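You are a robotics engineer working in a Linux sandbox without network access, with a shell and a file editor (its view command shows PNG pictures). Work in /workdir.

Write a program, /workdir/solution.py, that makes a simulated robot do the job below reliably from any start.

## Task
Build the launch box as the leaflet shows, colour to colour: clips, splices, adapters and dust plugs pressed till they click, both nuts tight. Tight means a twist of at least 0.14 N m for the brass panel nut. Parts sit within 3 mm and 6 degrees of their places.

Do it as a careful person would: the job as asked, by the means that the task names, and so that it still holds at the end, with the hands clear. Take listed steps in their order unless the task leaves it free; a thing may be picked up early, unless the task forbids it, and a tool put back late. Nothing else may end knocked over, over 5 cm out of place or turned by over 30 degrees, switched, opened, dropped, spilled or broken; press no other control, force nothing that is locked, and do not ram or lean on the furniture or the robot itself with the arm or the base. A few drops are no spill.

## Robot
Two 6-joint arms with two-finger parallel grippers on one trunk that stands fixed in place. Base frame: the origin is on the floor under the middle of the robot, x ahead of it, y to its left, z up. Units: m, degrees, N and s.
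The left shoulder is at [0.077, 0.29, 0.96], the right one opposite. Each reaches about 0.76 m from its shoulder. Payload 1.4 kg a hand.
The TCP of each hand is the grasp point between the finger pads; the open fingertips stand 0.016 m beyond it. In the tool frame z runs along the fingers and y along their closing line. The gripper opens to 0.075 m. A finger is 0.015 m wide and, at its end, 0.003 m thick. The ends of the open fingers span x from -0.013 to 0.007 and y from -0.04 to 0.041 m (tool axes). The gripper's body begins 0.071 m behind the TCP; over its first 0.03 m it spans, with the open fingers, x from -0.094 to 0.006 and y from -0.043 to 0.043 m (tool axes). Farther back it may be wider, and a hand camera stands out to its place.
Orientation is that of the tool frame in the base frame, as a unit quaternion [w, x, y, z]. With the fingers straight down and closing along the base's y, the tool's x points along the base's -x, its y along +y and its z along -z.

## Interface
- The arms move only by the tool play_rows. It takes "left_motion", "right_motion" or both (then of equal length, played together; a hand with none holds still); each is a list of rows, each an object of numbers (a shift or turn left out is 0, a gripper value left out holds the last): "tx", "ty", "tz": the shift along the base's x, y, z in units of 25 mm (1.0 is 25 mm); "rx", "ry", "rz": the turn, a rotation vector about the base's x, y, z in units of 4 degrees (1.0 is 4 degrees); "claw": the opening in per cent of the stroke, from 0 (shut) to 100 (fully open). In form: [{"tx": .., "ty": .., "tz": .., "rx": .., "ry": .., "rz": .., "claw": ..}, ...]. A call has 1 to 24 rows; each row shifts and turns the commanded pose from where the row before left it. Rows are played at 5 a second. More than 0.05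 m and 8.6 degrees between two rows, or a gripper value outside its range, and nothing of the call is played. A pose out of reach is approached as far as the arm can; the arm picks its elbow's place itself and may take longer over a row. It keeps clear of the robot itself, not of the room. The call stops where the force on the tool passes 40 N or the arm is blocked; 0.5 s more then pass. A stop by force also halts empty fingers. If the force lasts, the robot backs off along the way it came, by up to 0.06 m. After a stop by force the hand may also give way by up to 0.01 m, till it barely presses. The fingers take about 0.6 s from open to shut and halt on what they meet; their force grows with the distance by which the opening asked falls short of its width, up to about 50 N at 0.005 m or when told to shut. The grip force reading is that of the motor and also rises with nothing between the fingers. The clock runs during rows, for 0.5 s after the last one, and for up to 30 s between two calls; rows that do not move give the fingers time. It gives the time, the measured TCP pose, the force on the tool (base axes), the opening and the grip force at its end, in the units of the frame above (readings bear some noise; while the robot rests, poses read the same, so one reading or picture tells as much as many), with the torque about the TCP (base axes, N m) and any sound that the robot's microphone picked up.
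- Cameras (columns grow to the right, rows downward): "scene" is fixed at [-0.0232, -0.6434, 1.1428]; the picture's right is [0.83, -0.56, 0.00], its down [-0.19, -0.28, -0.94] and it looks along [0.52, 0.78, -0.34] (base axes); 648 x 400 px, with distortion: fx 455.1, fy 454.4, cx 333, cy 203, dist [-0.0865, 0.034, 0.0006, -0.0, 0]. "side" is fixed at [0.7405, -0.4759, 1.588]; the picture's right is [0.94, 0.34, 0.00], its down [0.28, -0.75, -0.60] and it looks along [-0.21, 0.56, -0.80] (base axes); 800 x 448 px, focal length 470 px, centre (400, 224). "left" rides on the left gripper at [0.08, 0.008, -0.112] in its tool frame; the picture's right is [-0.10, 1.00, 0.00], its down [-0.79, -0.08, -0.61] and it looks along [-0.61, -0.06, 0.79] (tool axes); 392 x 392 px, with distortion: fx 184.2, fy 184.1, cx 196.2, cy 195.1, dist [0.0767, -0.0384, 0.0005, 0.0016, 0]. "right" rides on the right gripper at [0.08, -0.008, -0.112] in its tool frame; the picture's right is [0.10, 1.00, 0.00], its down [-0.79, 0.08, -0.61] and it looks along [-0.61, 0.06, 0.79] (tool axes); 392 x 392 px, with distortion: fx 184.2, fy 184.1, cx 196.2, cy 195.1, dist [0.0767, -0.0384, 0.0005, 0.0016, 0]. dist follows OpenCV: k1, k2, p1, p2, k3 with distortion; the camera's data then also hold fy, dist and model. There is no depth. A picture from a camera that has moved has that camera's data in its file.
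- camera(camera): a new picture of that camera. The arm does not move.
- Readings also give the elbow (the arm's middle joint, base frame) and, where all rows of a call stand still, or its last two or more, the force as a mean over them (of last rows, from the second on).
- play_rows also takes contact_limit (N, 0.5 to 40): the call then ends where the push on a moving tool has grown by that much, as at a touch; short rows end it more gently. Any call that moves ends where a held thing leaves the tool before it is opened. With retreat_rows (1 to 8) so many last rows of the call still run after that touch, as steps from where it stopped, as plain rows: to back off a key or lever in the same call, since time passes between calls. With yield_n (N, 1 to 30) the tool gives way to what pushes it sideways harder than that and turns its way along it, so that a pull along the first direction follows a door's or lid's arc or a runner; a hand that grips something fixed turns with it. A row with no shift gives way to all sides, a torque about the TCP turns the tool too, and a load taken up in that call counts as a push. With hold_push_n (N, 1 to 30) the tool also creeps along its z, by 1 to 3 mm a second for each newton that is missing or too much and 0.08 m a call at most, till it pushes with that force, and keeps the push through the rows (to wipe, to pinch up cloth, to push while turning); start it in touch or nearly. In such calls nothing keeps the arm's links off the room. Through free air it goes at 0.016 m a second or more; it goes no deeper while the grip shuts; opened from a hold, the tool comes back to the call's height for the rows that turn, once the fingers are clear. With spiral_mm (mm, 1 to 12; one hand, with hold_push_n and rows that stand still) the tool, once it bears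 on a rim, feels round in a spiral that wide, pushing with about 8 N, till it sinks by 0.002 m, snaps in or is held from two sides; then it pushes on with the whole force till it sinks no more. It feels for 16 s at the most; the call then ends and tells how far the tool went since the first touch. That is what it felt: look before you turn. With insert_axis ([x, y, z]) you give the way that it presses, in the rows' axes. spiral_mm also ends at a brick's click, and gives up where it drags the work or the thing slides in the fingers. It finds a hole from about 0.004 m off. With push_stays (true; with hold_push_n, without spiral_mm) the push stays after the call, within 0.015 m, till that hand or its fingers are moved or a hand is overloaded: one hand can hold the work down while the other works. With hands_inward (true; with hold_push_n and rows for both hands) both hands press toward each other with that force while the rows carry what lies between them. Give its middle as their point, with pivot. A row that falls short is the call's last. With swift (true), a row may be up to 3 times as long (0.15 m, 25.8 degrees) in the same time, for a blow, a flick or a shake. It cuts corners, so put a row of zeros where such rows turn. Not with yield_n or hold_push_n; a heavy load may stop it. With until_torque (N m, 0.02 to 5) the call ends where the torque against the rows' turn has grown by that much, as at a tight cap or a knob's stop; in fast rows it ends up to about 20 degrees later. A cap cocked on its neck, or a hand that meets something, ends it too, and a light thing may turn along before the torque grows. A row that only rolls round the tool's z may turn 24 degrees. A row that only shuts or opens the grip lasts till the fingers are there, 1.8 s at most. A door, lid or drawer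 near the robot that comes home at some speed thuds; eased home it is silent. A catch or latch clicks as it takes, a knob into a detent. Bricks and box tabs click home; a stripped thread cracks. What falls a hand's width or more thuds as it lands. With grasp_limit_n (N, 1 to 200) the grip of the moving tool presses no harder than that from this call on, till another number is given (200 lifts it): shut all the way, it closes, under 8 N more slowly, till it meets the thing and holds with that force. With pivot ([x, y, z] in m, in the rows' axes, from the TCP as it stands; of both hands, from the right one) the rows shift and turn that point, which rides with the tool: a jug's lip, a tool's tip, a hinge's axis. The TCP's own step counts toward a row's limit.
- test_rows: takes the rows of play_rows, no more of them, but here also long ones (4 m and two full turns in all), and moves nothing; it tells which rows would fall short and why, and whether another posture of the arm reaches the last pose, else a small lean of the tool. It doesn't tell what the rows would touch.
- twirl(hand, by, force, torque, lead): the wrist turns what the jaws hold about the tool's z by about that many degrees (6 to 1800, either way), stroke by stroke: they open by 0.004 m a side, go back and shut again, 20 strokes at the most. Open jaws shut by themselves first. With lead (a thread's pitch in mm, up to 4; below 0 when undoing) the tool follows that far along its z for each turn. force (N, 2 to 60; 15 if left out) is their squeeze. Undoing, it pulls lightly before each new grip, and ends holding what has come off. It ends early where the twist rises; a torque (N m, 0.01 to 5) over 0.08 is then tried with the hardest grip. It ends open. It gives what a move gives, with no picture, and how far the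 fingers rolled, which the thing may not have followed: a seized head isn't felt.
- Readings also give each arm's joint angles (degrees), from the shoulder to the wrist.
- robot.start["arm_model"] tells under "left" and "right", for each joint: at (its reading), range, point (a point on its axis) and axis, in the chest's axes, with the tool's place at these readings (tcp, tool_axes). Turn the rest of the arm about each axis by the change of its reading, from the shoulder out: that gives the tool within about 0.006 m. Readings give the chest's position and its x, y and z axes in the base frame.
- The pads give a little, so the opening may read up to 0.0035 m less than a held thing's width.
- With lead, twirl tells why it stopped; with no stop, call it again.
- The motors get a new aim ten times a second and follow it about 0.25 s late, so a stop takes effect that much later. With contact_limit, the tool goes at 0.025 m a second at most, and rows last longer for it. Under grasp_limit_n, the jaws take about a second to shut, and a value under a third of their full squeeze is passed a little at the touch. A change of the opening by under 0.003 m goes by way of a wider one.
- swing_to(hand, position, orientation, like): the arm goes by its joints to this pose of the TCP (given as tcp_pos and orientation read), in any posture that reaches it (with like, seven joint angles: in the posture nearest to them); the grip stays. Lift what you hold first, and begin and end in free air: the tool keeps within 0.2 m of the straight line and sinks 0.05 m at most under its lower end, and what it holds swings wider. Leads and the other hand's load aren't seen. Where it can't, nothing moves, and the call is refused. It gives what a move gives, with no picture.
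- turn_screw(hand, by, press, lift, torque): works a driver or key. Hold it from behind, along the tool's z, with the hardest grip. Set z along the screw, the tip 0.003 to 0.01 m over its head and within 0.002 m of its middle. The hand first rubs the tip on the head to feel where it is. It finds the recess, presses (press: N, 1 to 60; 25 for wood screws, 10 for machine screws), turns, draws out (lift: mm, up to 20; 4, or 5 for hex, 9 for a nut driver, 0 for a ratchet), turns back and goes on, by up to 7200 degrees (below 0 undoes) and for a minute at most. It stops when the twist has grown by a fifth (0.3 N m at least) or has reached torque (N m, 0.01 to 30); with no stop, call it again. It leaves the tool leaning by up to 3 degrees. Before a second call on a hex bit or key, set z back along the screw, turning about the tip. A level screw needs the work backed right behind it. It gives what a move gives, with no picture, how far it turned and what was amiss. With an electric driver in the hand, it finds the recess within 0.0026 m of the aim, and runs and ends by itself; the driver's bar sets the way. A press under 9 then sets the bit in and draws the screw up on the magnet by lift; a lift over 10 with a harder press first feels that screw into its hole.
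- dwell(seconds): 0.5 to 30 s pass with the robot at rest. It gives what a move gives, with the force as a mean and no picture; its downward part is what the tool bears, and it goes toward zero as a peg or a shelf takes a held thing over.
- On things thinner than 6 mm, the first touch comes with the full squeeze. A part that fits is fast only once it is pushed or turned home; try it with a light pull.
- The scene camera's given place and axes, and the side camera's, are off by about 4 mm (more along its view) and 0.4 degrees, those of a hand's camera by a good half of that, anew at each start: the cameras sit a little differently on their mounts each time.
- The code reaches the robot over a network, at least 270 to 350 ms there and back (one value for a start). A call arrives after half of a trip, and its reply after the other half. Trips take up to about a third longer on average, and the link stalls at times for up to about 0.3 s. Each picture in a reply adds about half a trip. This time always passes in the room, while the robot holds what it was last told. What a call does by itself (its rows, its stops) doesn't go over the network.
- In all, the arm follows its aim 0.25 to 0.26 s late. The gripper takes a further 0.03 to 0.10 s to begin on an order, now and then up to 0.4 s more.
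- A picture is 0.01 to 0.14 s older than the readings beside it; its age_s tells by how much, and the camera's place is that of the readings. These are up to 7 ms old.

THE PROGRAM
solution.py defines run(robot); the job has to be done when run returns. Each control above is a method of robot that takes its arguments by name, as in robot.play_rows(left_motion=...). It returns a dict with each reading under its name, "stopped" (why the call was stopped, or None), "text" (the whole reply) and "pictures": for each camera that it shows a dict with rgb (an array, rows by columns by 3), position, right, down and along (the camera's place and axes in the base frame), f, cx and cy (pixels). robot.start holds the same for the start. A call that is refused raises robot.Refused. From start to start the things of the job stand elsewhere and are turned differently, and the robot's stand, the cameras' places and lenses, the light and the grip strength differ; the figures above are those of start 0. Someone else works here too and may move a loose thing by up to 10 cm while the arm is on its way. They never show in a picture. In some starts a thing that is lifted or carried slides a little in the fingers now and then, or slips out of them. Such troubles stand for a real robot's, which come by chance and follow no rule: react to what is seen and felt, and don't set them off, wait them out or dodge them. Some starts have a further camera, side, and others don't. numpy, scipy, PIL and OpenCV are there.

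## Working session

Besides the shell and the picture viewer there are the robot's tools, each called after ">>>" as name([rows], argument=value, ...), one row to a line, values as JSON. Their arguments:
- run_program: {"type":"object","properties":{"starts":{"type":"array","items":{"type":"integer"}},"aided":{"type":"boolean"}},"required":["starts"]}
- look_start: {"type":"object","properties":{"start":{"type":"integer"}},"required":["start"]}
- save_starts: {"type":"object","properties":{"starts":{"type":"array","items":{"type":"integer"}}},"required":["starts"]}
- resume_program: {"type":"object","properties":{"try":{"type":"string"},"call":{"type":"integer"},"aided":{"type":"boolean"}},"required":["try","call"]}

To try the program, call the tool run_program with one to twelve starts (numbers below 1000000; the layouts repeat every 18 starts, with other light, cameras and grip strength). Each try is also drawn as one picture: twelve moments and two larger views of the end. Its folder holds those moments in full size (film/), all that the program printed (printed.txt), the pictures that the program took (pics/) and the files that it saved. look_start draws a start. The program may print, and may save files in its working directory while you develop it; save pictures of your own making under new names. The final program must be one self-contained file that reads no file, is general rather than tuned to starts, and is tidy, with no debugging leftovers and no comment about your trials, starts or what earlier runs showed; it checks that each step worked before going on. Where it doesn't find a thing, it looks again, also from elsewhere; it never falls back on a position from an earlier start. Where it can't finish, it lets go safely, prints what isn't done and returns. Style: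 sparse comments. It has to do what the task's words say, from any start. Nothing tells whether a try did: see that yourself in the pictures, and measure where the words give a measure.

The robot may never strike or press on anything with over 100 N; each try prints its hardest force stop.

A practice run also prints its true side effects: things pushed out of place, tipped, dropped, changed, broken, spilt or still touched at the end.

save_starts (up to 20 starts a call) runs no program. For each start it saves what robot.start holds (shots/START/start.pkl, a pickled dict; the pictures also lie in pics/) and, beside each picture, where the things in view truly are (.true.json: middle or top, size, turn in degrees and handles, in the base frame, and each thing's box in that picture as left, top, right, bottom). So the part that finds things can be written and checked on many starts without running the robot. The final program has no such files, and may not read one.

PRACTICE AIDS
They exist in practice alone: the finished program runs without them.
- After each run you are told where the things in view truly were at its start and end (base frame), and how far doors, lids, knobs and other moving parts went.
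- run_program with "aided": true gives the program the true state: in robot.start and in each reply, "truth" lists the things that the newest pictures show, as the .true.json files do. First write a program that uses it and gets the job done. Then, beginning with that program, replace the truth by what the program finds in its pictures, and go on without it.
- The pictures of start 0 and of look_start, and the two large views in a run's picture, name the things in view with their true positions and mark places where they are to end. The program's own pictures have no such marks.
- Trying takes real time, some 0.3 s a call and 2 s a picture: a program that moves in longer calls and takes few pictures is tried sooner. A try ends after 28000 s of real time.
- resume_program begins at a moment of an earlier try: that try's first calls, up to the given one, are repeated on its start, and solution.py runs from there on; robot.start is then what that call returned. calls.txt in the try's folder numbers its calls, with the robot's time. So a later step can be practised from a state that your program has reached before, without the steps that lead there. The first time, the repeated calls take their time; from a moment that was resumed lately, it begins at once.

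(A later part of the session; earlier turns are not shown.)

>>> run_program(starts=[18,19,20,21,22,23,24,25,26,27,28,29], aided=true)

```text
start 18: the program crashed; ended at 8 s after 3 calls; force stops 0; side effects: none; picture: runs/023_start18/film.png
truly, at the start (base frame, m): launch case middle [0.587, 0.083, 0.769], turned -80.0 degrees; yellow launch spool middle [0.39, 0.32, 0.753], turned 154.0 degrees; orange launch spool middle [0.405, 0.473, 0.753], turned -49.0 degrees; port panel middle [0.585, 0.349, 0.754], turned -135.0 degrees; hub clip middle [0.38, 0.238, 0.746], turned 68.0 degrees; hub clip middle [0.39, 0.155, 0.746], turned -101.0 degrees; mechanical splice middle [0.399, -0.186, 0.743], turned 56.0 degrees; mechanical splice middle [0.444, 0.084, 0.743], turned 27.0 degrees; brass panel nut middle [0.469, -0.077, 0.749], turned -30.0 degrees; brass panel nut middle [0.392, -0.131, 0.749], turned -114.0 degrees; blue panel adapter middle [0.708, -0.075, 0.753], turned 51.0 degrees; blue dust plug middle [0.393, 0.051, 0.75], turned -171.0 degrees; green panel adapter middle [0.471, 0.137, 0.753], turned 31.0 degrees; green dust plug middle [0.417, -0.323, 0.75], turned 64.0 degrees; beige panel adapter middle [0.7, 0.007, 0.753], turned 86.0 degrees; beige dust plug middle [0.655, -0.247, 0.75], turned 67.0 degrees
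truly, at the end (base frame, m): launch case middle [0.587, 0.083, 0.769], turned -80.0 degrees; yellow launch spool middle [0.39, 0.32, 0.753], turned 154.0 degrees; orange launch spool middle [0.405, 0.473, 0.753], turned -49.0 degrees; port panel middle [0.585, 0.349, 0.754], turned -135.0 degrees; hub clip middle [0.38, 0.238, 0.746], turned 68.0 degrees; hub clip middle [0.39, 0.155, 0.746], turned -101.0 degrees; mechanical splice middle [0.399, -0.186, 0.743], turned 56.0 degrees; mechanical splice middle [0.444, 0.084, 0.743], turned 27.0 degrees; brass panel nut middle [0.469, -0.077, 0.749], turned -30.0 degrees; brass panel nut middle [0.392, -0.131, 0.749], turned -114.0 degrees; blue panel adapter middle [0.708, -0.075, 0.753], turned 51.0 degrees; blue dust plug middle [0.393, 0.051, 0.75], turned -171.0 degrees; green panel adapter middle [0.471, 0.137, 0.753], turned 31.0 degrees; green dust plug middle [0.417, -0.323, 0.75], turned 64.0 degrees; beige panel adapter middle [0.7, 0.007, 0.753], turned 86.0 degrees; beige dust plug middle [0.655, -0.247, 0.75], turned 67.0 degrees
time 6.8
Traceback (most recent call last):
  File "solution.py", line 1494, in run
    job.survey(); print('survey', robot.t, 'cpu', time.process_time() - t0, len(b.parts), 'parts', len(b.fixtures), 'fixtures', 'panel', b.panel.local is not None)
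    ~~~~~~~~~~^^
  File "solution.py", line 1440, in survey
    bench.calibrate(view)
    ~~~~~~~~~~~~~~~^^^^^^
  File "solution.py", line 1158, in calibrate
    found = self.spot(view, frame, [0.02] * 3 + [0.08] * 3)
  File "solution.py", line 1136, in spot
    for T, turn in itertools.product(self.guesses(view, frame), rad([0, -7, 7])):
                                     ~~~~~~~~~~~~^^^^^^^^^^^^^
  File "solution.py", line 1117, in guesses
    for A, B in itertools.product(blobs[hue_a], blobs[hue_b] * (norm(b - a) > 0.07)):
                                                ~~~~~~~~~~~~~^~~~~~~~~~~~~~~~~~~~~~
TypeError: can't multiply sequence by non-int of type 'numpy.bool'

start 19: the program crashed; ended at 5 s after 3 calls; force stops 0; side effects: none; picture: runs/023_start19/film.png
truly, at the start (base frame, m): launch case middle [0.562, 0.121, 0.769], turned 5.0 degrees; yellow launch spool middle [0.547, 0.462, 0.753], turned -111.0 degrees; orange launch spool middle [0.362, 0.275, 0.753], turned -56.0 degrees; port panel middle [0.527, 0.296, 0.754], turned -176.0 degrees; hub clip middle [0.428, 0.423, 0.746], turned 132.0 degrees; hub clip middle [0.41, -0.25, 0.746], turned 173.0 degrees; mechanical splice middle [0.339, -0.022, 0.743], turned -53.0 degrees; mechanical splice middle [0.369, -0.16, 0.743], turned 84.0 degrees; brass panel nut middle [0.406, 0.138, 0.749], turned 123.0 degrees; brass panel nut middle [0.668, -0.1, 0.749], turned -178.0 degrees; blue panel adapter middle [0.593, -0.229, 0.753], turned 48.0 degrees; blue dust plug middle [0.426, -0.163, 0.756], turned 89.0 degrees; green panel adapter middle [0.606, -0.058, 0.753], turned 171.0 degrees; green dust plug middle [0.32, -0.119, 0.75], turned 140.0 degrees; beige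 panel adapter middle [0.674, -0.019, 0.753], turned -133.0 degrees; beige dust plug middle [0.412, -0.292, 0.75], turned -34.0 degrees
truly, at the end (base frame, m): launch case middle [0.562, 0.121, 0.769], turned 5.0 degrees; yellow launch spool middle [0.547, 0.462, 0.753], turned -111.0 degrees; orange launch spool middle [0.362, 0.275, 0.753], turned -56.0 degrees; port panel middle [0.527, 0.296, 0.754], turned -176.0 degrees; hub clip middle [0.428, 0.423, 0.746], turned 132.0 degrees; hub clip middle [0.41, -0.25, 0.746], turned 173.0 degrees; mechanical splice middle [0.339, -0.022, 0.743], turned -53.0 degrees; mechanical splice middle [0.369, -0.16, 0.743], turned 84.0 degrees; brass panel nut middle [0.406, 0.138, 0.749], turned 123.0 degrees; brass panel nut middle [0.668, -0.1, 0.749], turned -178.0 degrees; blue panel adapter middle [0.593, -0.229, 0.753], turned 48.0 degrees; blue dust plug middle [0.426, -0.163, 0.756], turned 89.0 degrees; green panel adapter middle [0.606, -0.058, 0.753], turned 171.0 degrees; green dust plug middle [0.32, -0.119, 0.75], turned 140.0 degrees; beige panel adapter middle [0.674, -0.019, 0.753], turned -133.0 degrees; beige dust plug middle [0.412, -0.292, 0.75], turned -34.0 degrees
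time 4.4
Traceback (most recent call last):
  File "solution.py", line 1494, in run
    job.survey(); print('survey', robot.t, 'cpu', time.process_time() - t0, len(b.parts), 'parts', len(b.fixtures), 'fixtures', 'panel', b.panel.local is not None)
    ~~~~~~~~~~^^
  File "solution.py", line 1440, in survey
    bench.calibrate(view)
    ~~~~~~~~~~~~~~~^^^^^^
  File "solution.py", line 1158, in calibrate
    found = self.spot(view, frame, [0.02] * 3 + [0.08] * 3)
  File "solution.py", line 1136, in spot
    for T, turn in itertools.product(self.guesses(view, frame), rad([0, -7, 7])):
                                     ~~~~~~~~~~~~^^^^^^^^^^^^^
  File "solution.py", line 1117, in guesses
    for A, B in itertools.product(blobs[hue_a], blobs[hue_b] * (norm(b - a) > 0.07)):
                                                ~~~~~~~~~~~~~^~~~~~~~~~~~~~~~~~~~~~
TypeError: can't multiply sequence by non-int of type 'numpy.bool'

start 20: the program crashed; ended at 7 s after 3 calls; force stops 0; side effects: none; picture: runs/023_start20/film.png
truly, at the start (base frame, m): launch case middle [0.551, 0.071, 0.769], turned 2.0 degrees; yellow launch spool middle [0.404, 0.229, 0.753], turned 57.0 degrees; orange launch spool middle [0.39, 0.122, 0.753], turned 104.0 degrees; port panel middle [0.535, 0.314, 0.754], turned -94.0 degrees; hub clip middle [0.395, 0.039, 0.746], turned -119.0 degrees; hub clip middle [0.325, 0.111, 0.746], turned -178.0 degrees; mechanical splice middle [0.429, -0.042, 0.743], turned -83.0 degrees; mechanical splice middle [0.535, -0.051, 0.743], turned -159.0 degrees; brass panel nut middle [0.615, -0.097, 0.749], turned 140.0 degrees; brass panel nut middle [0.407, -0.187, 0.749], turned -49.0 degrees; blue panel adapter middle [0.392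, -0.319, 0.753], turned 72.0 degrees; blue dust plug middle [0.637, -0.216, 0.75], turned -139.0 degrees; green panel adapter middle [0.505, -0.396, 0.753], turned 102.0 degrees; green dust plug middle [0.428, -0.139, 0.75], turned 100.0 degrees; beige panel adapter middle [0.365, -0.244, 0.753], turned 136.0 degrees; beige dust plug middle [0.395, -0.366, 0.75], turned 57.0 degrees
truly, at the end (base frame, m): launch case middle [0.551, 0.071, 0.769], turned 2.0 degrees; yellow launch spool middle [0.404, 0.229, 0.753], turned 57.0 degrees; orange launch spool middle [0.39, 0.122, 0.753], turned 104.0 degrees; port panel middle [0.535, 0.314, 0.754], turned -94.0 degrees; hub clip middle [0.395, 0.039, 0.746], turned -119.0 degrees; hub clip middle [0.325, 0.111, 0.746], turned -178.0 degrees; mechanical splice middle [0.429, -0.042, 0.743], turned -83.0 degrees; mechanical splice middle [0.535, -0.051, 0.743], turned -159.0 degrees; brass panel nut middle [0.615, -0.097, 0.749], turned 140.0 degrees; brass panel nut middle [0.407, -0.187, 0.749], turned -49.0 degrees; blue panel adapter middle [0.392, -0.319, 0.753], turned 72.0 degrees; blue dust plug middle [0.637, -0.216, 0.75], turned -139.0 degrees; green panel adapter middle [0.505, -0.396, 0.753], turned 102.0 degrees; green dust plug middle [0.428, -0.139, 0.75], turned 100.0 degrees; beige panel adapter middle [0.365, -0.244, 0.753], turned 136.0 degrees; beige dust plug middle [0.395, -0.366, 0.75], turned 57.0 degrees
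time 6.3
Traceback (most recent call last):
  File "solution.py", line 1494, in run
    job.survey(); print('survey', robot.t, 'cpu', time.process_time() - t0, len(b.parts), 'parts', len(b.fixtures), 'fixtures', 'panel', b.panel.local is not None)
    ~~~~~~~~~~^^
  File "solution.py", line 1440, in survey
    bench.calibrate(view)
    ~~~~~~~~~~~~~~~^^^^^^
  File "solution.py", line 1158, in calibrate
    found = self.spot(view, frame, [0.02] * 3 + [0.08] * 3)
  File "solution.py", line 1136, in spot
    for T, turn in itertools.product(self.guesses(view, frame), rad([0, -7, 7])):
                                     ~~~~~~~~~~~~^^^^^^^^^^^^^
  File "solution.py", line 1117, in guesses
    for A, B in itertools.product(blobs[hue_a], blobs[hue_b] * (norm(b - a) > 0.07)):
                                                ~~~~~~~~~~~~~^~~~~~~~~~~~~~~~~~~~~~
TypeError: can't multiply sequence by non-int of type 'numpy.bool'

start 21: the program crashed; ended at 8 s after 3 calls; force stops 0; side effects: none; picture: runs/023_start21/film.png
truly, at the start (base frame, m): launch case middle [0.561, 0.094, 0.769], turned -8.0 degrees; yellow launch spool middle [0.335, 0.336, 0.753], turned 124.0 degrees; orange launch spool middle [0.425, 0.232, 0.753], turned 128.0 degrees; port panel middle [0.578, 0.399, 0.754], turned -66.0 degrees; hub clip middle [0.585, -0.029, 0.746], turned 170.0 degrees; hub clip middle [0.343, 0.261, 0.746], turned 174.0 degrees; mechanical splice middle [0.56, -0.343, 0.743], turned 131.0 degrees; mechanical splice middle [0.626, -0.041, 0.743], turned 123.0 degrees; brass panel nut middle [0.393, 0.094, 0.749], turned -73.0 degrees; brass panel nut middle [0.404, -0.323, 0.749], turned 6.0 degrees; blue panel adapter middle [0.406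, -0.225, 0.753], turned -90.0 degrees; blue dust plug middle [0.354, -0.186, 0.75], turned -177.0 degrees; green panel adapter middle [0.337, -0.125, 0.753], turned 77.0 degrees; green dust plug middle [0.437, -0.01, 0.75], turned 157.0 degrees; beige panel adapter middle [0.572, -0.12, 0.753], turned 78.0 degrees; beige dust plug middle [0.684, -0.201, 0.75], turned 123.0 degrees
truly, at the end (base frame, m): launch case middle [0.561, 0.094, 0.769], turned -8.0 degrees; yellow launch spool middle [0.335, 0.336, 0.753], turned 124.0 degrees; orange launch spool middle [0.425, 0.232, 0.753], turned 128.0 degrees; port panel middle [0.578, 0.399, 0.754], turned -66.0 degrees; hub clip middle [0.585, -0.029, 0.746], turned 170.0 degrees; hub clip middle [0.343, 0.261, 0.746], turned 174.0 degrees; mechanical splice middle [0.56, -0.343, 0.743], turned 131.0 degrees; mechanical splice middle [0.626, -0.041, 0.743], turned 123.0 degrees; brass panel nut middle [0.393, 0.094, 0.749], turned -73.0 degrees; brass panel nut middle [0.404, -0.323, 0.749], turned 6.0 degrees; blue panel adapter middle [0.406, -0.225, 0.753], turned -90.0 degrees; blue dust plug middle [0.354, -0.186, 0.75], turned -177.0 degrees; green panel adapter middle [0.337, -0.125, 0.753], turned 77.0 degrees; green dust plug middle [0.437, -0.01, 0.75], turned 157.0 degrees; beige panel adapter middle [0.572, -0.12, 0.753], turned 78.0 degrees; beige dust plug middle [0.684, -0.201, 0.75], turned 123.0 degrees
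time 6.9
Traceback (most recent call last):
  File "solution.py", line 1494, in run
    job.survey(); print('survey', robot.t, 'cpu', time.process_time() - t0, len(b.parts), 'parts', len(b.fixtures), 'fixtures', 'panel', b.panel.local is not None)
    ~~~~~~~~~~^^
  File "solution.py", line 1440, in survey
    bench.calibrate(view)
    ~~~~~~~~~~~~~~~^^^^^^
  File "solution.py", line 1158, in calibrate
    found = self.spot(view, frame, [0.02] * 3 + [0.08] * 3)
  File "solution.py", line 1136, in spot
    for T, turn in itertools.product(self.guesses(view, frame), rad([0, -7, 7])):
                                     ~~~~~~~~~~~~^^^^^^^^^^^^^
  File "solution.py", line 1117, in guesses
    for A, B in itertools.product(blobs[hue_a], blobs[hue_b] * (norm(b - a) > 0.07)):
                                                ~~~~~~~~~~~~~^~~~~~~~~~~~~~~~~~~~~~
TypeError: can't multiply sequence by non-int of type 'numpy.bool'

start 22: the program crashed; ended at 6 s after 3 calls; force stops 0; side effects: none; picture: runs/023_start22/film.png
truly, at the start (base frame, m): launch case middle [0.533, 0.165, 0.769], turned 64.0 degrees; yellow launch spool middle [0.41, 0.503, 0.753], turned -47.0 degrees; orange launch spool middle [0.388, 0.345, 0.753], turned -89.0 degrees; port panel middle [0.581, 0.413, 0.754], turned -159.0 degrees; hub clip middle [0.35, 0.426, 0.746], turned 37.0 degrees; hub clip middle [0.37, -0.058, 0.746], turned 74.0 degrees; mechanical splice middle [0.363, 0.257, 0.743], turned 145.0 degrees; mechanical splice middle [0.436, -0.042, 0.743], turned -73.0 degrees; brass panel nut middle [0.394, -0.005, 0.749], turned -80.0 degrees; brass panel nut middle [0.651, -0.174, 0.749], turned -45.0 degrees; blue panel adapter middle [0.431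, -0.207, 0.753], turned -176.0 degrees; blue dust plug middle [0.345, 0.003, 0.75], turned 23.0 degrees; green panel adapter middle [0.439, -0.164, 0.753], turned -172.0 degrees; green dust plug middle [0.689, -0.178, 0.75], turned -97.0 degrees; beige panel adapter middle [0.503, -0.209, 0.753], turned 62.0 degrees; beige dust plug middle [0.551, -0.063, 0.757], turned 100.0 degrees
truly, at the end (base frame, m): launch case middle [0.533, 0.165, 0.769], turned 64.0 degrees; yellow launch spool middle [0.41, 0.503, 0.753], turned -47.0 degrees; orange launch spool middle [0.388, 0.345, 0.753], turned -89.0 degrees; port panel middle [0.581, 0.413, 0.754], turned -159.0 degrees; hub clip middle [0.35, 0.426, 0.746], turned 37.0 degrees; hub clip middle [0.37, -0.058, 0.746], turned 74.0 degrees; mechanical splice middle [0.363, 0.257, 0.743], turned 145.0 degrees; mechanical splice middle [0.436, -0.042, 0.743], turned -73.0 degrees; brass panel nut middle [0.394, -0.005, 0.749], turned -80.0 degrees; brass panel nut middle [0.651, -0.174, 0.749], turned -45.0 degrees; blue panel adapter middle [0.431, -0.207, 0.753], turned -176.0 degrees; blue dust plug middle [0.345, 0.003, 0.75], turned 23.0 degrees; green panel adapter middle [0.439, -0.164, 0.753], turned -172.0 degrees; green dust plug middle [0.689, -0.178, 0.75], turned -97.0 degrees; beige panel adapter middle [0.503, -0.209, 0.753], turned 62.0 degrees; beige dust plug middle [0.551, -0.063, 0.757], turned 100.0 degrees
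time 5.1
Traceback (most recent call last):
  File "solution.py", line 1494, in run
    job.survey(); print('survey', robot.t, 'cpu', time.process_time() - t0, len(b.parts), 'parts', len(b.fixtures), 'fixtures', 'panel', b.panel.local is not None)
    ~~~~~~~~~~^^
  File "solution.py", line 1440, in survey
    bench.calibrate(view)
    ~~~~~~~~~~~~~~~^^^^^^
  File "solution.py", line 1158, in calibrate
    found = self.spot(view, frame, [0.02] * 3 + [0.08] * 3)
  File "solution.py", line 1136, in spot
    for T, turn in itertools.product(self.guesses(view, frame), rad([0, -7, 7])):
                                     ~~~~~~~~~~~~^^^^^^^^^^^^^
  File "solution.py", line 1117, in guesses
    for A, B in itertools.product(blobs[hue_a], blobs[hue_b] * (norm(b - a) > 0.07)):
                                                ~~~~~~~~~~~~~^~~~~~~~~~~~~~~~~~~~~~
TypeError: can't multiply sequence by non-int of type 'numpy.bool'

start 23: the program crashed; ended at 5 s after 3 calls; force stops 0; side effects: none; picture: runs/023_start23/film.png
truly, at the start (base frame, m): launch case middle [0.546, 0.114, 0.769], turned -89.0 degrees; yellow launch spool middle [0.397, 0.496, 0.753], turned -15.0 degrees; orange launch spool middle [0.396, 0.193, 0.753], turned -174.0 degrees; port panel middle [0.577, 0.442, 0.754], turned -139.0 degrees; hub clip middle [0.368, -0.023, 0.746], turned 45.0 degrees; hub clip middle [0.406, 0.267, 0.746], turned -17.0 degrees; mechanical splice middle [0.492, -0.155, 0.743], turned -85.0 degrees; mechanical splice middle [0.654, 0.294, 0.743], turned -112.0 degrees; brass panel nut middle [0.396, -0.272, 0.749], turned 100.0 degrees; brass panel nut middle [0.657, -0.241, 0.749], turned -27.0 degrees; blue panel adapter middle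 [0.656, -0.041, 0.753], turned 132.0 degrees; blue dust plug middle [0.443, -0.198, 0.75], turned -178.0 degrees; green panel adapter middle [0.469, -0.044, 0.753], turned 18.0 degrees; green dust plug middle [0.392, -0.064, 0.75], turned 75.0 degrees; beige panel adapter middle [0.462, -0.086, 0.753], turned 160.0 degrees; beige dust plug middle [0.642, -0.14, 0.75], turned 150.0 degrees
truly, at the end (base frame, m): launch case middle [0.546, 0.114, 0.769], turned -89.0 degrees; yellow launch spool middle [0.397, 0.496, 0.753], turned -15.0 degrees; orange launch spool middle [0.396, 0.193, 0.753], turned -174.0 degrees; port panel middle [0.577, 0.442, 0.754], turned -139.0 degrees; hub clip middle [0.368, -0.023, 0.746], turned 45.0 degrees; hub clip middle [0.406, 0.267, 0.746], turned -17.0 degrees; mechanical splice middle [0.492, -0.155, 0.743], turned -85.0 degrees; mechanical splice middle [0.654, 0.294, 0.743], turned -112.0 degrees; brass panel nut middle [0.396, -0.272, 0.749], turned 100.0 degrees; brass panel nut middle [0.657, -0.241, 0.749], turned -27.0 degrees; blue panel adapter middle [0.656, -0.041, 0.753], turned 132.0 degrees; blue dust plug middle [0.443, -0.198, 0.75], turned -178.0 degrees; green panel adapter middle [0.469, -0.044, 0.753], turned 18.0 degrees; green dust plug middle [0.392, -0.064, 0.75], turned 75.0 degrees; beige panel adapter middle [0.462, -0.086, 0.753], turned 160.0 degrees; beige dust plug middle [0.642, -0.14, 0.75], turned 150.0 degrees
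time 4.5
Traceback (most recent call last):
  File "solution.py", line 1494, in run
    job.survey(); print('survey', robot.t, 'cpu', time.process_time() - t0, len(b.parts), 'parts', len(b.fixtures), 'fixtures', 'panel', b.panel.local is not None)
    ~~~~~~~~~~^^
  File "solution.py", line 1440, in survey
    bench.calibrate(view)
    ~~~~~~~~~~~~~~~^^^^^^
  File "solution.py", line 1158, in calibrate
    found = self.spot(view, frame, [0.02] * 3 + [0.08] * 3)
  File "solution.py", line 1136, in spot
    for T, turn in itertools.product(self.guesses(view, frame), rad([0, -7, 7])):
                                     ~~~~~~~~~~~~^^^^^^^^^^^^^
  File "solution.py", line 1117, in guesses
    for A, B in itertools.product(blobs[hue_a], blobs[hue_b] * (norm(b - a) > 0.07)):
                                                ~~~~~~~~~~~~~^~~~~~~~~~~~~~~~~~~~~~
TypeError: can't multiply sequence by non-int of type 'numpy.bool'

start 24: the program crashed; ended at 9 s after 3 calls; force stops 0; side effects: none; picture: runs/023_start24/film.png
truly, at the start (base frame, m): launch case middle [0.545, 0.181, 0.769], turned -86.0 degrees; yellow launch spool middle [0.436, 0.499, 0.753], turned -42.0 degrees; orange launch spool middle [0.448, 0.339, 0.753], turned -12.0 degrees; port panel middle [0.611, 0.435, 0.754], turned 67.0 degrees; hub clip middle [0.685, 0.11, 0.746], turned -69.0 degrees; hub clip middle [0.417, 0.207, 0.746], turned 55.0 degrees; mechanical splice middle [0.695, 0.184, 0.743], turned -67.0 degrees; mechanical splice middle [0.446, -0.02, 0.756], turned 1.0 degrees; brass panel nut middle [0.487, -0.242, 0.749], turned 100.0 degrees; brass panel nut middle [0.406, -0.211, 0.749], turned 87.0 degrees; blue panel adapter middle [0.696, -0.118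, 0.753], turned -169.0 degrees; blue dust plug middle [0.385, -0.119, 0.75], turned 8.0 degrees; green panel adapter middle [0.377, 0.266, 0.753], turned 35.0 degrees; green dust plug middle [0.618, -0.115, 0.75], turned -58.0 degrees; beige panel adapter middle [0.464, 0.024, 0.746], turned 17.0 degrees; beige dust plug middle [0.373, 0.211, 0.75], turned 61.0 degrees
truly, at the end (base frame, m): launch case middle [0.545, 0.181, 0.769], turned -86.0 degrees; yellow launch spool middle [0.436, 0.499, 0.753], turned -42.0 degrees; orange launch spool middle [0.448, 0.339, 0.753], turned -12.0 degrees; port panel middle [0.611, 0.435, 0.754], turned 67.0 degrees; hub clip middle [0.685, 0.11, 0.746], turned -69.0 degrees; hub clip middle [0.417, 0.207, 0.746], turned 55.0 degrees; mechanical splice middle [0.695, 0.184, 0.743], turned -67.0 degrees; mechanical splice middle [0.446, -0.02, 0.756], turned 1.0 degrees; brass panel nut middle [0.487, -0.242, 0.749], turned 100.0 degrees; brass panel nut middle [0.406, -0.211, 0.749], turned 87.0 degrees; blue panel adapter middle [0.696, -0.118, 0.753], turned -169.0 degrees; blue dust plug middle [0.385, -0.119, 0.75], turned 8.0 degrees; green panel adapter middle [0.377, 0.266, 0.753], turned 35.0 degrees; green dust plug middle [0.618, -0.115, 0.75], turned -58.0 degrees; beige panel adapter middle [0.464, 0.024, 0.746], turned 17.0 degrees; beige dust plug middle [0.373, 0.211, 0.75], turned 61.0 degrees
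time 8.6
Traceback (most recent call last):
  File "solution.py", line 1494, in run
    job.survey(); print('survey', robot.t, 'cpu', time.process_time() - t0, len(b.parts), 'parts', len(b.fixtures), 'fixtures', 'panel', b.panel.local is not None)
    ~~~~~~~~~~^^
  File "solution.py", line 1440, in survey
    bench.calibrate(view)
    ~~~~~~~~~~~~~~~^^^^^^
  File "solution.py", line 1158, in calibrate
    found = self.spot(view, frame, [0.02] * 3 + [0.08] * 3)
  File "solution.py", line 1136, in spot
    for T, turn in itertools.product(self.guesses(view, frame), rad([0, -7, 7])):
                                     ~~~~~~~~~~~~^^^^^^^^^^^^^
  File "solution.py", line 1117, in guesses
    for A, B in itertools.product(blobs[hue_a], blobs[hue_b] * (norm(b - a) > 0.07)):
                                                ~~~~~~~~~~~~~^~~~~~~~~~~~~~~~~~~~~~
TypeError: can't multiply sequence by non-int of type 'numpy.bool'

start 25: the program crashed; ended at 6 s after 3 calls; force stops 0; side effects: none; picture: runs/023_start25/film.png
truly, at the start (base frame, m): launch case middle [0.502, 0.205, 0.769], turned -89.0 degrees; yellow launch spool middle [0.43, 0.647, 0.753], turned -122.0 degrees; orange launch spool middle [0.361, 0.471, 0.753], turned -97.0 degrees; port panel middle [0.551, 0.442, 0.754], turned -5.0 degrees; hub clip middle [0.363, 0.256, 0.746], turned 40.0 degrees; hub clip middle [0.664, 0.217, 0.746], turned 31.0 degrees; mechanical splice middle [0.665, 0.222, 0.756], turned 119.0 degrees; mechanical splice middle [0.596, -0.039, 0.743], turned 151.0 degrees; brass panel nut middle [0.4, -0.072, 0.749], turned -35.0 degrees; brass panel nut middle [0.407, -0.172, 0.749], turned -106.0 degrees; blue panel adapter middle [0.369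, -0.024, 0.753], turned -95.0 degrees; blue dust plug middle [0.684, 0.073, 0.75], turned 165.0 degrees; green panel adapter middle [0.368, 0.065, 0.753], turned -82.0 degrees; green dust plug middle [0.507, 0.057, 0.75], turned 160.0 degrees; beige panel adapter middle [0.613, -0.105, 0.753], turned 135.0 degrees; beige dust plug middle [0.61, 0.331, 0.75], turned -160.0 degrees
truly, at the end (base frame, m): launch case middle [0.502, 0.205, 0.769], turned -89.0 degrees; yellow launch spool middle [0.43, 0.647, 0.753], turned -122.0 degrees; orange launch spool middle [0.361, 0.471, 0.753], turned -97.0 degrees; port panel middle [0.551, 0.442, 0.754], turned -5.0 degrees; hub clip middle [0.363, 0.256, 0.746], turned 40.0 degrees; hub clip middle [0.664, 0.217, 0.746], turned 31.0 degrees; mechanical splice middle [0.665, 0.222, 0.756], turned 119.0 degrees; mechanical splice middle [0.596, -0.039, 0.743], turned 151.0 degrees; brass panel nut middle [0.4, -0.072, 0.749], turned -35.0 degrees; brass panel nut middle [0.407, -0.172, 0.749], turned -106.0 degrees; blue panel adapter middle [0.369, -0.024, 0.753], turned -95.0 degrees; blue dust plug middle [0.684, 0.073, 0.75], turned 165.0 degrees; green panel adapter middle [0.368, 0.065, 0.753], turned -82.0 degrees; green dust plug middle [0.507, 0.057, 0.75], turned 160.0 degrees; beige panel adapter middle [0.613, -0.105, 0.753], turned 135.0 degrees; beige dust plug middle [0.61, 0.331, 0.75], turned -160.0 degrees
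time 5.1
Traceback (most recent call last):
  File "solution.py", line 1494, in run
    job.survey(); print('survey', robot.t, 'cpu', time.process_time() - t0, len(b.parts), 'parts', len(b.fixtures), 'fixtures', 'panel', b.panel.local is not None)
    ~~~~~~~~~~^^
  File "solution.py", line 1440, in survey
    bench.calibrate(view)
    ~~~~~~~~~~~~~~~^^^^^^
  File "solution.py", line 1158, in calibrate
    found = self.spot(view, frame, [0.02] * 3 + [0.08] * 3)
  File "solution.py", line 1136, in spot
    for T, turn in itertools.product(self.guesses(view, frame), rad([0, -7, 7])):
                                     ~~~~~~~~~~~~^^^^^^^^^^^^^
  File "solution.py", line 1117, in guesses
    for A, B in itertools.product(blobs[hue_a], blobs[hue_b] * (norm(b - a) > 0.07)):
                                                ~~~~~~~~~~~~~^~~~~~~~~~~~~~~~~~~~~~
TypeError: can't multiply sequence by non-int of type 'numpy.bool'

start 26: the program crashed; ended at 7 s after 3 calls; force stops 0; side effects: none; picture: runs/023_start26/film.png
truly, at the start (base frame, m): launch case middle [0.539, 0.146, 0.769], turned 172.0 degrees; yellow launch spool middle [0.422, 0.287, 0.753], turned -55.0 degrees; orange launch spool middle [0.341, 0.411, 0.753], turned 0.0 degrees; port panel middle [0.509, 0.422, 0.754], turned -178.0 degrees; hub clip middle [0.336, -0.033, 0.746], turned -28.0 degrees; hub clip middle [0.456, -0.004, 0.746], turned 0.0 degrees; mechanical splice middle [0.344, 0.132, 0.743], turned 33.0 degrees; mechanical splice middle [0.448, -0.264, 0.743], turned -165.0 degrees; brass panel nut middle [0.358, -0.103, 0.749], turned 173.0 degrees; brass panel nut middle [0.596, -0.162, 0.749], turned -102.0 degrees; blue panel adapter middle [0.38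, 0.214, 0.753], turned -138.0 degrees; blue dust plug middle [0.381, -0.034, 0.75], turned 67.0 degrees; green panel adapter middle [0.566, 0.009, 0.753], turned -170.0 degrees; green dust plug middle [0.298, -0.094, 0.75], turned -167.0 degrees; beige panel adapter middle [0.634, -0.094, 0.753], turned 116.0 degrees; beige dust plug middle [0.493, 0.006, 0.75], turned 69.0 degrees
truly, at the end (base frame, m): launch case middle [0.539, 0.146, 0.769], turned 172.0 degrees; yellow launch spool middle [0.422, 0.287, 0.753], turned -55.0 degrees; orange launch spool middle [0.341, 0.411, 0.753], turned 0.0 degrees; port panel middle [0.509, 0.422, 0.754], turned -178.0 degrees; hub clip middle [0.336, -0.033, 0.746], turned -28.0 degrees; hub clip middle [0.456, -0.004, 0.746], turned 0.0 degrees; mechanical splice middle [0.344, 0.132, 0.743], turned 33.0 degrees; mechanical splice middle [0.448, -0.264, 0.743], turned -165.0 degrees; brass panel nut middle [0.358, -0.103, 0.749], turned 173.0 degrees; brass panel nut middle [0.596, -0.162, 0.749], turned -102.0 degrees; blue panel adapter middle [0.38, 0.214, 0.753], turned -138.0 degrees; blue dust plug middle [0.381, -0.034, 0.75], turned 67.0 degrees; green panel adapter middle [0.566, 0.009, 0.753], turned -170.0 degrees; green dust plug middle [0.298, -0.094, 0.75], turned -167.0 degrees; beige panel adapter middle [0.634, -0.094, 0.753], turned 116.0 degrees; beige dust plug middle [0.493, 0.006, 0.75], turned 69.0 degrees
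time 6.8
Traceback (most recent call last):
  File "solution.py", line 1494, in run
    job.survey(); print('survey', robot.t, 'cpu', time.process_time() - t0, len(b.parts), 'parts', len(b.fixtures), 'fixtures', 'panel', b.panel.local is not None)
    ~~~~~~~~~~^^
  File "solution.py", line 1440, in survey
    bench.calibrate(view)
    ~~~~~~~~~~~~~~~^^^^^^
  File "solution.py", line 1158, in calibrate
    found = self.spot(view, frame, [0.02] * 3 + [0.08] * 3)
  File "solution.py", line 1136, in spot
    for T, turn in itertools.product(self.guesses(view, frame), rad([0, -7, 7])):
                                     ~~~~~~~~~~~~^^^^^^^^^^^^^
  File "solution.py", line 1117, in guesses
    for A, B in itertools.product(blobs[hue_a], blobs[hue_b] * (norm(b - a) > 0.07)):
                                                ~~~~~~~~~~~~~^~~~~~~~~~~~~~~~~~~~~~
TypeError: can't multiply sequence by non-int of type 'numpy.bool'

start 27: the program crashed; ended at 6 s after 3 calls; force stops 0; side effects: none; picture: runs/023_start27/film.png
truly, at the start (base frame, m): launch case middle [0.552, 0.17, 0.769], turned -91.0 degrees; yellow launch spool middle [0.514, 0.467, 0.753], turned -14.0 degrees; orange launch spool middle [0.414, 0.471, 0.753], turned -16.0 degrees; port panel middle [0.742, 0.483, 0.754], turned -91.0 degrees; hub clip middle [0.639, 0.336, 0.746], turned 86.0 degrees; hub clip middle [0.701, 0.243, 0.746], turned 23.0 degrees; mechanical splice middle [0.697, 0.271, 0.743], turned -36.0 degrees; mechanical splice middle [0.451, 0.23, 0.743], turned -103.0 degrees; brass panel nut middle [0.415, -0.066, 0.749], turned -17.0 degrees; brass panel nut middle [0.468, 0.005, 0.749], turned -102.0 degrees; blue panel adapter middle [0.398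, -0.017, 0.753], turned 25.0 degrees; blue dust plug middle [0.658, 0.128, 0.75], turned -91.0 degrees; green panel adapter middle [0.397, -0.18, 0.753], turned -52.0 degrees; green dust plug middle [0.731, -0.085, 0.75], turned -109.0 degrees; beige panel adapter middle [0.671, -0.117, 0.753], turned -170.0 degrees; beige dust plug middle [0.727, 0.005, 0.75], turned 53.0 degrees
truly, at the end (base frame, m): launch case middle [0.552, 0.17, 0.769], turned -91.0 degrees; yellow launch spool middle [0.514, 0.467, 0.753], turned -14.0 degrees; orange launch spool middle [0.414, 0.471, 0.753], turned -16.0 degrees; port panel middle [0.742, 0.483, 0.754], turned -91.0 degrees; hub clip middle [0.639, 0.336, 0.746], turned 86.0 degrees; hub clip middle [0.701, 0.243, 0.746], turned 23.0 degrees; mechanical splice middle [0.697, 0.271, 0.743], turned -36.0 degrees; mechanical splice middle [0.451, 0.23, 0.743], turned -103.0 degrees; brass panel nut middle [0.415, -0.066, 0.749], turned -17.0 degrees; brass panel nut middle [0.468, 0.005, 0.749], turned -102.0 degrees; blue panel adapter middle [0.398, -0.017, 0.753], turned 25.0 degrees; blue dust plug middle [0.658, 0.128, 0.75], turned -91.0 degrees; green panel adapter middle [0.397, -0.18, 0.753], turned -52.0 degrees; green dust plug middle [0.731, -0.085, 0.75], turned -109.0 degrees; beige panel adapter middle [0.671, -0.117, 0.753], turned -170.0 degrees; beige dust plug middle [0.727, 0.005, 0.75], turned 53.0 degrees
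time 5.8
Traceback (most recent call last):
  File "solution.py", line 1494, in run
    job.survey(); print('survey', robot.t, 'cpu', time.process_time() - t0, len(b.parts), 'parts', len(b.fixtures), 'fixtures', 'panel', b.panel.local is not None)
    ~~~~~~~~~~^^
  File "solution.py", line 1440, in survey
    bench.calibrate(view)
    ~~~~~~~~~~~~~~~^^^^^^
  File "solution.py", line 1158, in calibrate
    found = self.spot(view, frame, [0.02] * 3 + [0.08] * 3)
  File "solution.py", line 1136, in spot
    for T, turn in itertools.product(self.guesses(view, frame), rad([0, -7, 7])):
                                     ~~~~~~~~~~~~^^^^^^^^^^^^^
  File "solution.py", line 1117, in guesses
    for A, B in itertools.product(blobs[hue_a], blobs[hue_b] * (norm(b - a) > 0.07)):
                                                ~~~~~~~~~~~~~^~~~~~~~~~~~~~~~~~~~~~
TypeError: can't multiply sequence by non-int of type 'numpy.bool'

start 28: the program crashed; ended at 6 s after 3 calls; force stops 0; side effects: none; picture: runs/023_start28/film.png
truly, at the start (base frame, m): launch case middle [0.493, 0.204, 0.769], turned 91.0 degrees; yellow launch spool middle [0.43, 0.589, 0.753], turned 175.0 degrees; orange launch spool middle [0.374, 0.364, 0.753], turned -128.0 degrees; port panel middle [0.558, 0.411, 0.754], turned -3.0 degrees; hub clip middle [0.305, 0.307, 0.746], turned -1.0 degrees; hub clip middle [0.376, 0.221, 0.746], turned -62.0 degrees; mechanical splice middle [0.434, -0.064, 0.743], turned 128.0 degrees; mechanical splice middle [0.603, 0.212, 0.743], turned 140.0 degrees; brass panel nut middle [0.331, 0.059, 0.749], turned 21.0 degrees; brass panel nut middle [0.358, 0.274, 0.749], turned 28.0 degrees; blue panel adapter middle [0.628, -0.012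, 0.753], turned 164.0 degrees; blue dust plug middle [0.501, -0.018, 0.757], turned -85.0 degrees; green panel adapter middle [0.528, -0.21, 0.753], turned -180.0 degrees; green dust plug middle [0.53, -0.139, 0.75], turned -104.0 degrees; beige panel adapter middle [0.597, 0.067, 0.753], turned -168.0 degrees; beige dust plug middle [0.459, -0.149, 0.75], turned -142.0 degrees
truly, at the end (base frame, m): launch case middle [0.493, 0.204, 0.769], turned 91.0 degrees; yellow launch spool middle [0.43, 0.589, 0.753], turned 175.0 degrees; orange launch spool middle [0.374, 0.364, 0.753], turned -128.0 degrees; port panel middle [0.558, 0.411, 0.754], turned -3.0 degrees; hub clip middle [0.305, 0.307, 0.746], turned -1.0 degrees; hub clip middle [0.376, 0.221, 0.746], turned -62.0 degrees; mechanical splice middle [0.434, -0.064, 0.743], turned 128.0 degrees; mechanical splice middle [0.603, 0.212, 0.743], turned 140.0 degrees; brass panel nut middle [0.331, 0.059, 0.749], turned 21.0 degrees; brass panel nut middle [0.358, 0.274, 0.749], turned 28.0 degrees; blue panel adapter middle [0.628, -0.012, 0.753], turned 164.0 degrees; blue dust plug middle [0.501, -0.018, 0.757], turned -85.0 degrees; green panel adapter middle [0.528, -0.21, 0.753], turned -180.0 degrees; green dust plug middle [0.53, -0.139, 0.75], turned -104.0 degrees; beige panel adapter middle [0.597, 0.067, 0.753], turned -168.0 degrees; beige dust plug middle [0.459, -0.149, 0.75], turned -142.0 degrees
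time 5.0
Traceback (most recent call last):
  File "solution.py", line 1494, in run
    job.survey(); print('survey', robot.t, 'cpu', time.process_time() - t0, len(b.parts), 'parts', len(b.fixtures), 'fixtures', 'panel', b.panel.local is not None)
    ~~~~~~~~~~^^
  File "solution.py", line 1440, in survey
    bench.calibrate(view)
    ~~~~~~~~~~~~~~~^^^^^^
  File "solution.py", line 1158, in calibrate
    found = self.spot(view, frame, [0.02] * 3 + [0.08] * 3)
  File "solution.py", line 1136, in spot
    for T, turn in itertools.product(self.guesses(view, frame), rad([0, -7, 7])):
                                     ~~~~~~~~~~~~^^^^^^^^^^^^^
  File "solution.py", line 1117, in guesses
    for A, B in itertools.product(blobs[hue_a], blobs[hue_b] * (norm(b - a) > 0.07)):
                                                ~~~~~~~~~~~~~^~~~~~~~~~~~~~~~~~~~~~
TypeError: can't multiply sequence by non-int of type 'numpy.bool'

start 29: the program crashed; ended at 7 s after 3 calls; force stops 0; side effects: none; picture: runs/023_start29/film.png
truly, at the start (base frame, m): launch case middle [0.555, 0.11, 0.769], turned -90.0 degrees; yellow launch spool middle [0.445, 0.325, 0.753], turned 44.0 degrees; orange launch spool middle [0.458, 0.443, 0.753], turned -75.0 degrees; port panel middle [0.605, 0.369, 0.754], turned 92.0 degrees; hub clip middle [0.451, -0.103, 0.746], turned -180.0 degrees; hub clip middle [0.71, 0.063, 0.746], turned -91.0 degrees; mechanical splice middle [0.416, 0.238, 0.743], turned 2.0 degrees; mechanical splice middle [0.445, 0.103, 0.743], turned 133.0 degrees; brass panel nut middle [0.4, 0.14, 0.749], turned -2.0 degrees; brass panel nut middle [0.478, -0.251, 0.749], turned -60.0 degrees; blue panel adapter middle [0.682, -0.08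, 0.753], turned 31.0 degrees; blue dust plug middle [0.368, -0.166, 0.75], turned 40.0 degrees; green panel adapter middle [0.689, 0.115, 0.753], turned 119.0 degrees; green dust plug middle [0.699, -0.124, 0.75], turned -5.0 degrees; beige panel adapter middle [0.467, -0.194, 0.753], turned -19.0 degrees; beige dust plug middle [0.434, -0.043, 0.75], turned 4.0 degrees
truly, at the end (base frame, m): launch case middle [0.555, 0.11, 0.769], turned -90.0 degrees; yellow launch spool middle [0.445, 0.325, 0.753], turned 44.0 degrees; orange launch spool middle [0.458, 0.443, 0.753], turned -75.0 degrees; port panel middle [0.605, 0.369, 0.754], turned 92.0 degrees; hub clip middle [0.451, -0.103, 0.746], turned -180.0 degrees; hub clip middle [0.71, 0.063, 0.746], turned -91.0 degrees; mechanical splice middle [0.416, 0.238, 0.743], turned 2.0 degrees; mechanical splice middle [0.445, 0.103, 0.743], turned 133.0 degrees; brass panel nut middle [0.4, 0.14, 0.749], turned -2.0 degrees; brass panel nut middle [0.478, -0.251, 0.749], turned -60.0 degrees; blue panel adapter middle [0.682, -0.08, 0.753], turned 31.0 degrees; blue dust plug middle [0.368, -0.166, 0.75], turned 40.0 degrees; green panel adapter middle [0.689, 0.115, 0.753], turned 119.0 degrees; green dust plug middle [0.699, -0.124, 0.75], turned -5.0 degrees; beige panel adapter middle [0.467, -0.194, 0.753], turned -19.0 degrees; beige dust plug middle [0.434, -0.043, 0.75], turned 4.0 degrees
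time 6.0
Traceback (most recent call last):
  File "solution.py", line 1494, in run
    job.survey(); print('survey', robot.t, 'cpu', time.process_time() - t0, len(b.parts), 'parts', len(b.fixtures), 'fixtures', 'panel', b.panel.local is not None)
    ~~~~~~~~~~^^
  File "solution.py", line 1440, in survey
    bench.calibrate(view)
    ~~~~~~~~~~~~~~~^^^^^^
  File "solution.py", line 1158, in calibrate
    found = self.spot(view, frame, [0.02] * 3 + [0.08] * 3)
  File "solution.py", line 1136, in spot
    for T, turn in itertools.product(self.guesses(view, frame), rad([0, -7, 7])):
                                     ~~~~~~~~~~~~^^^^^^^^^^^^^
  File "solution.py", line 1117, in guesses
    for A, B in itertools.product(blobs[hue_a], blobs[hue_b] * (norm(b - a) > 0.07)):
                                                ~~~~~~~~~~~~~^~~~~~~~~~~~~~~~~~~~~~
TypeError: can't multiply sequence by non-int of type 'numpy.bool'
```

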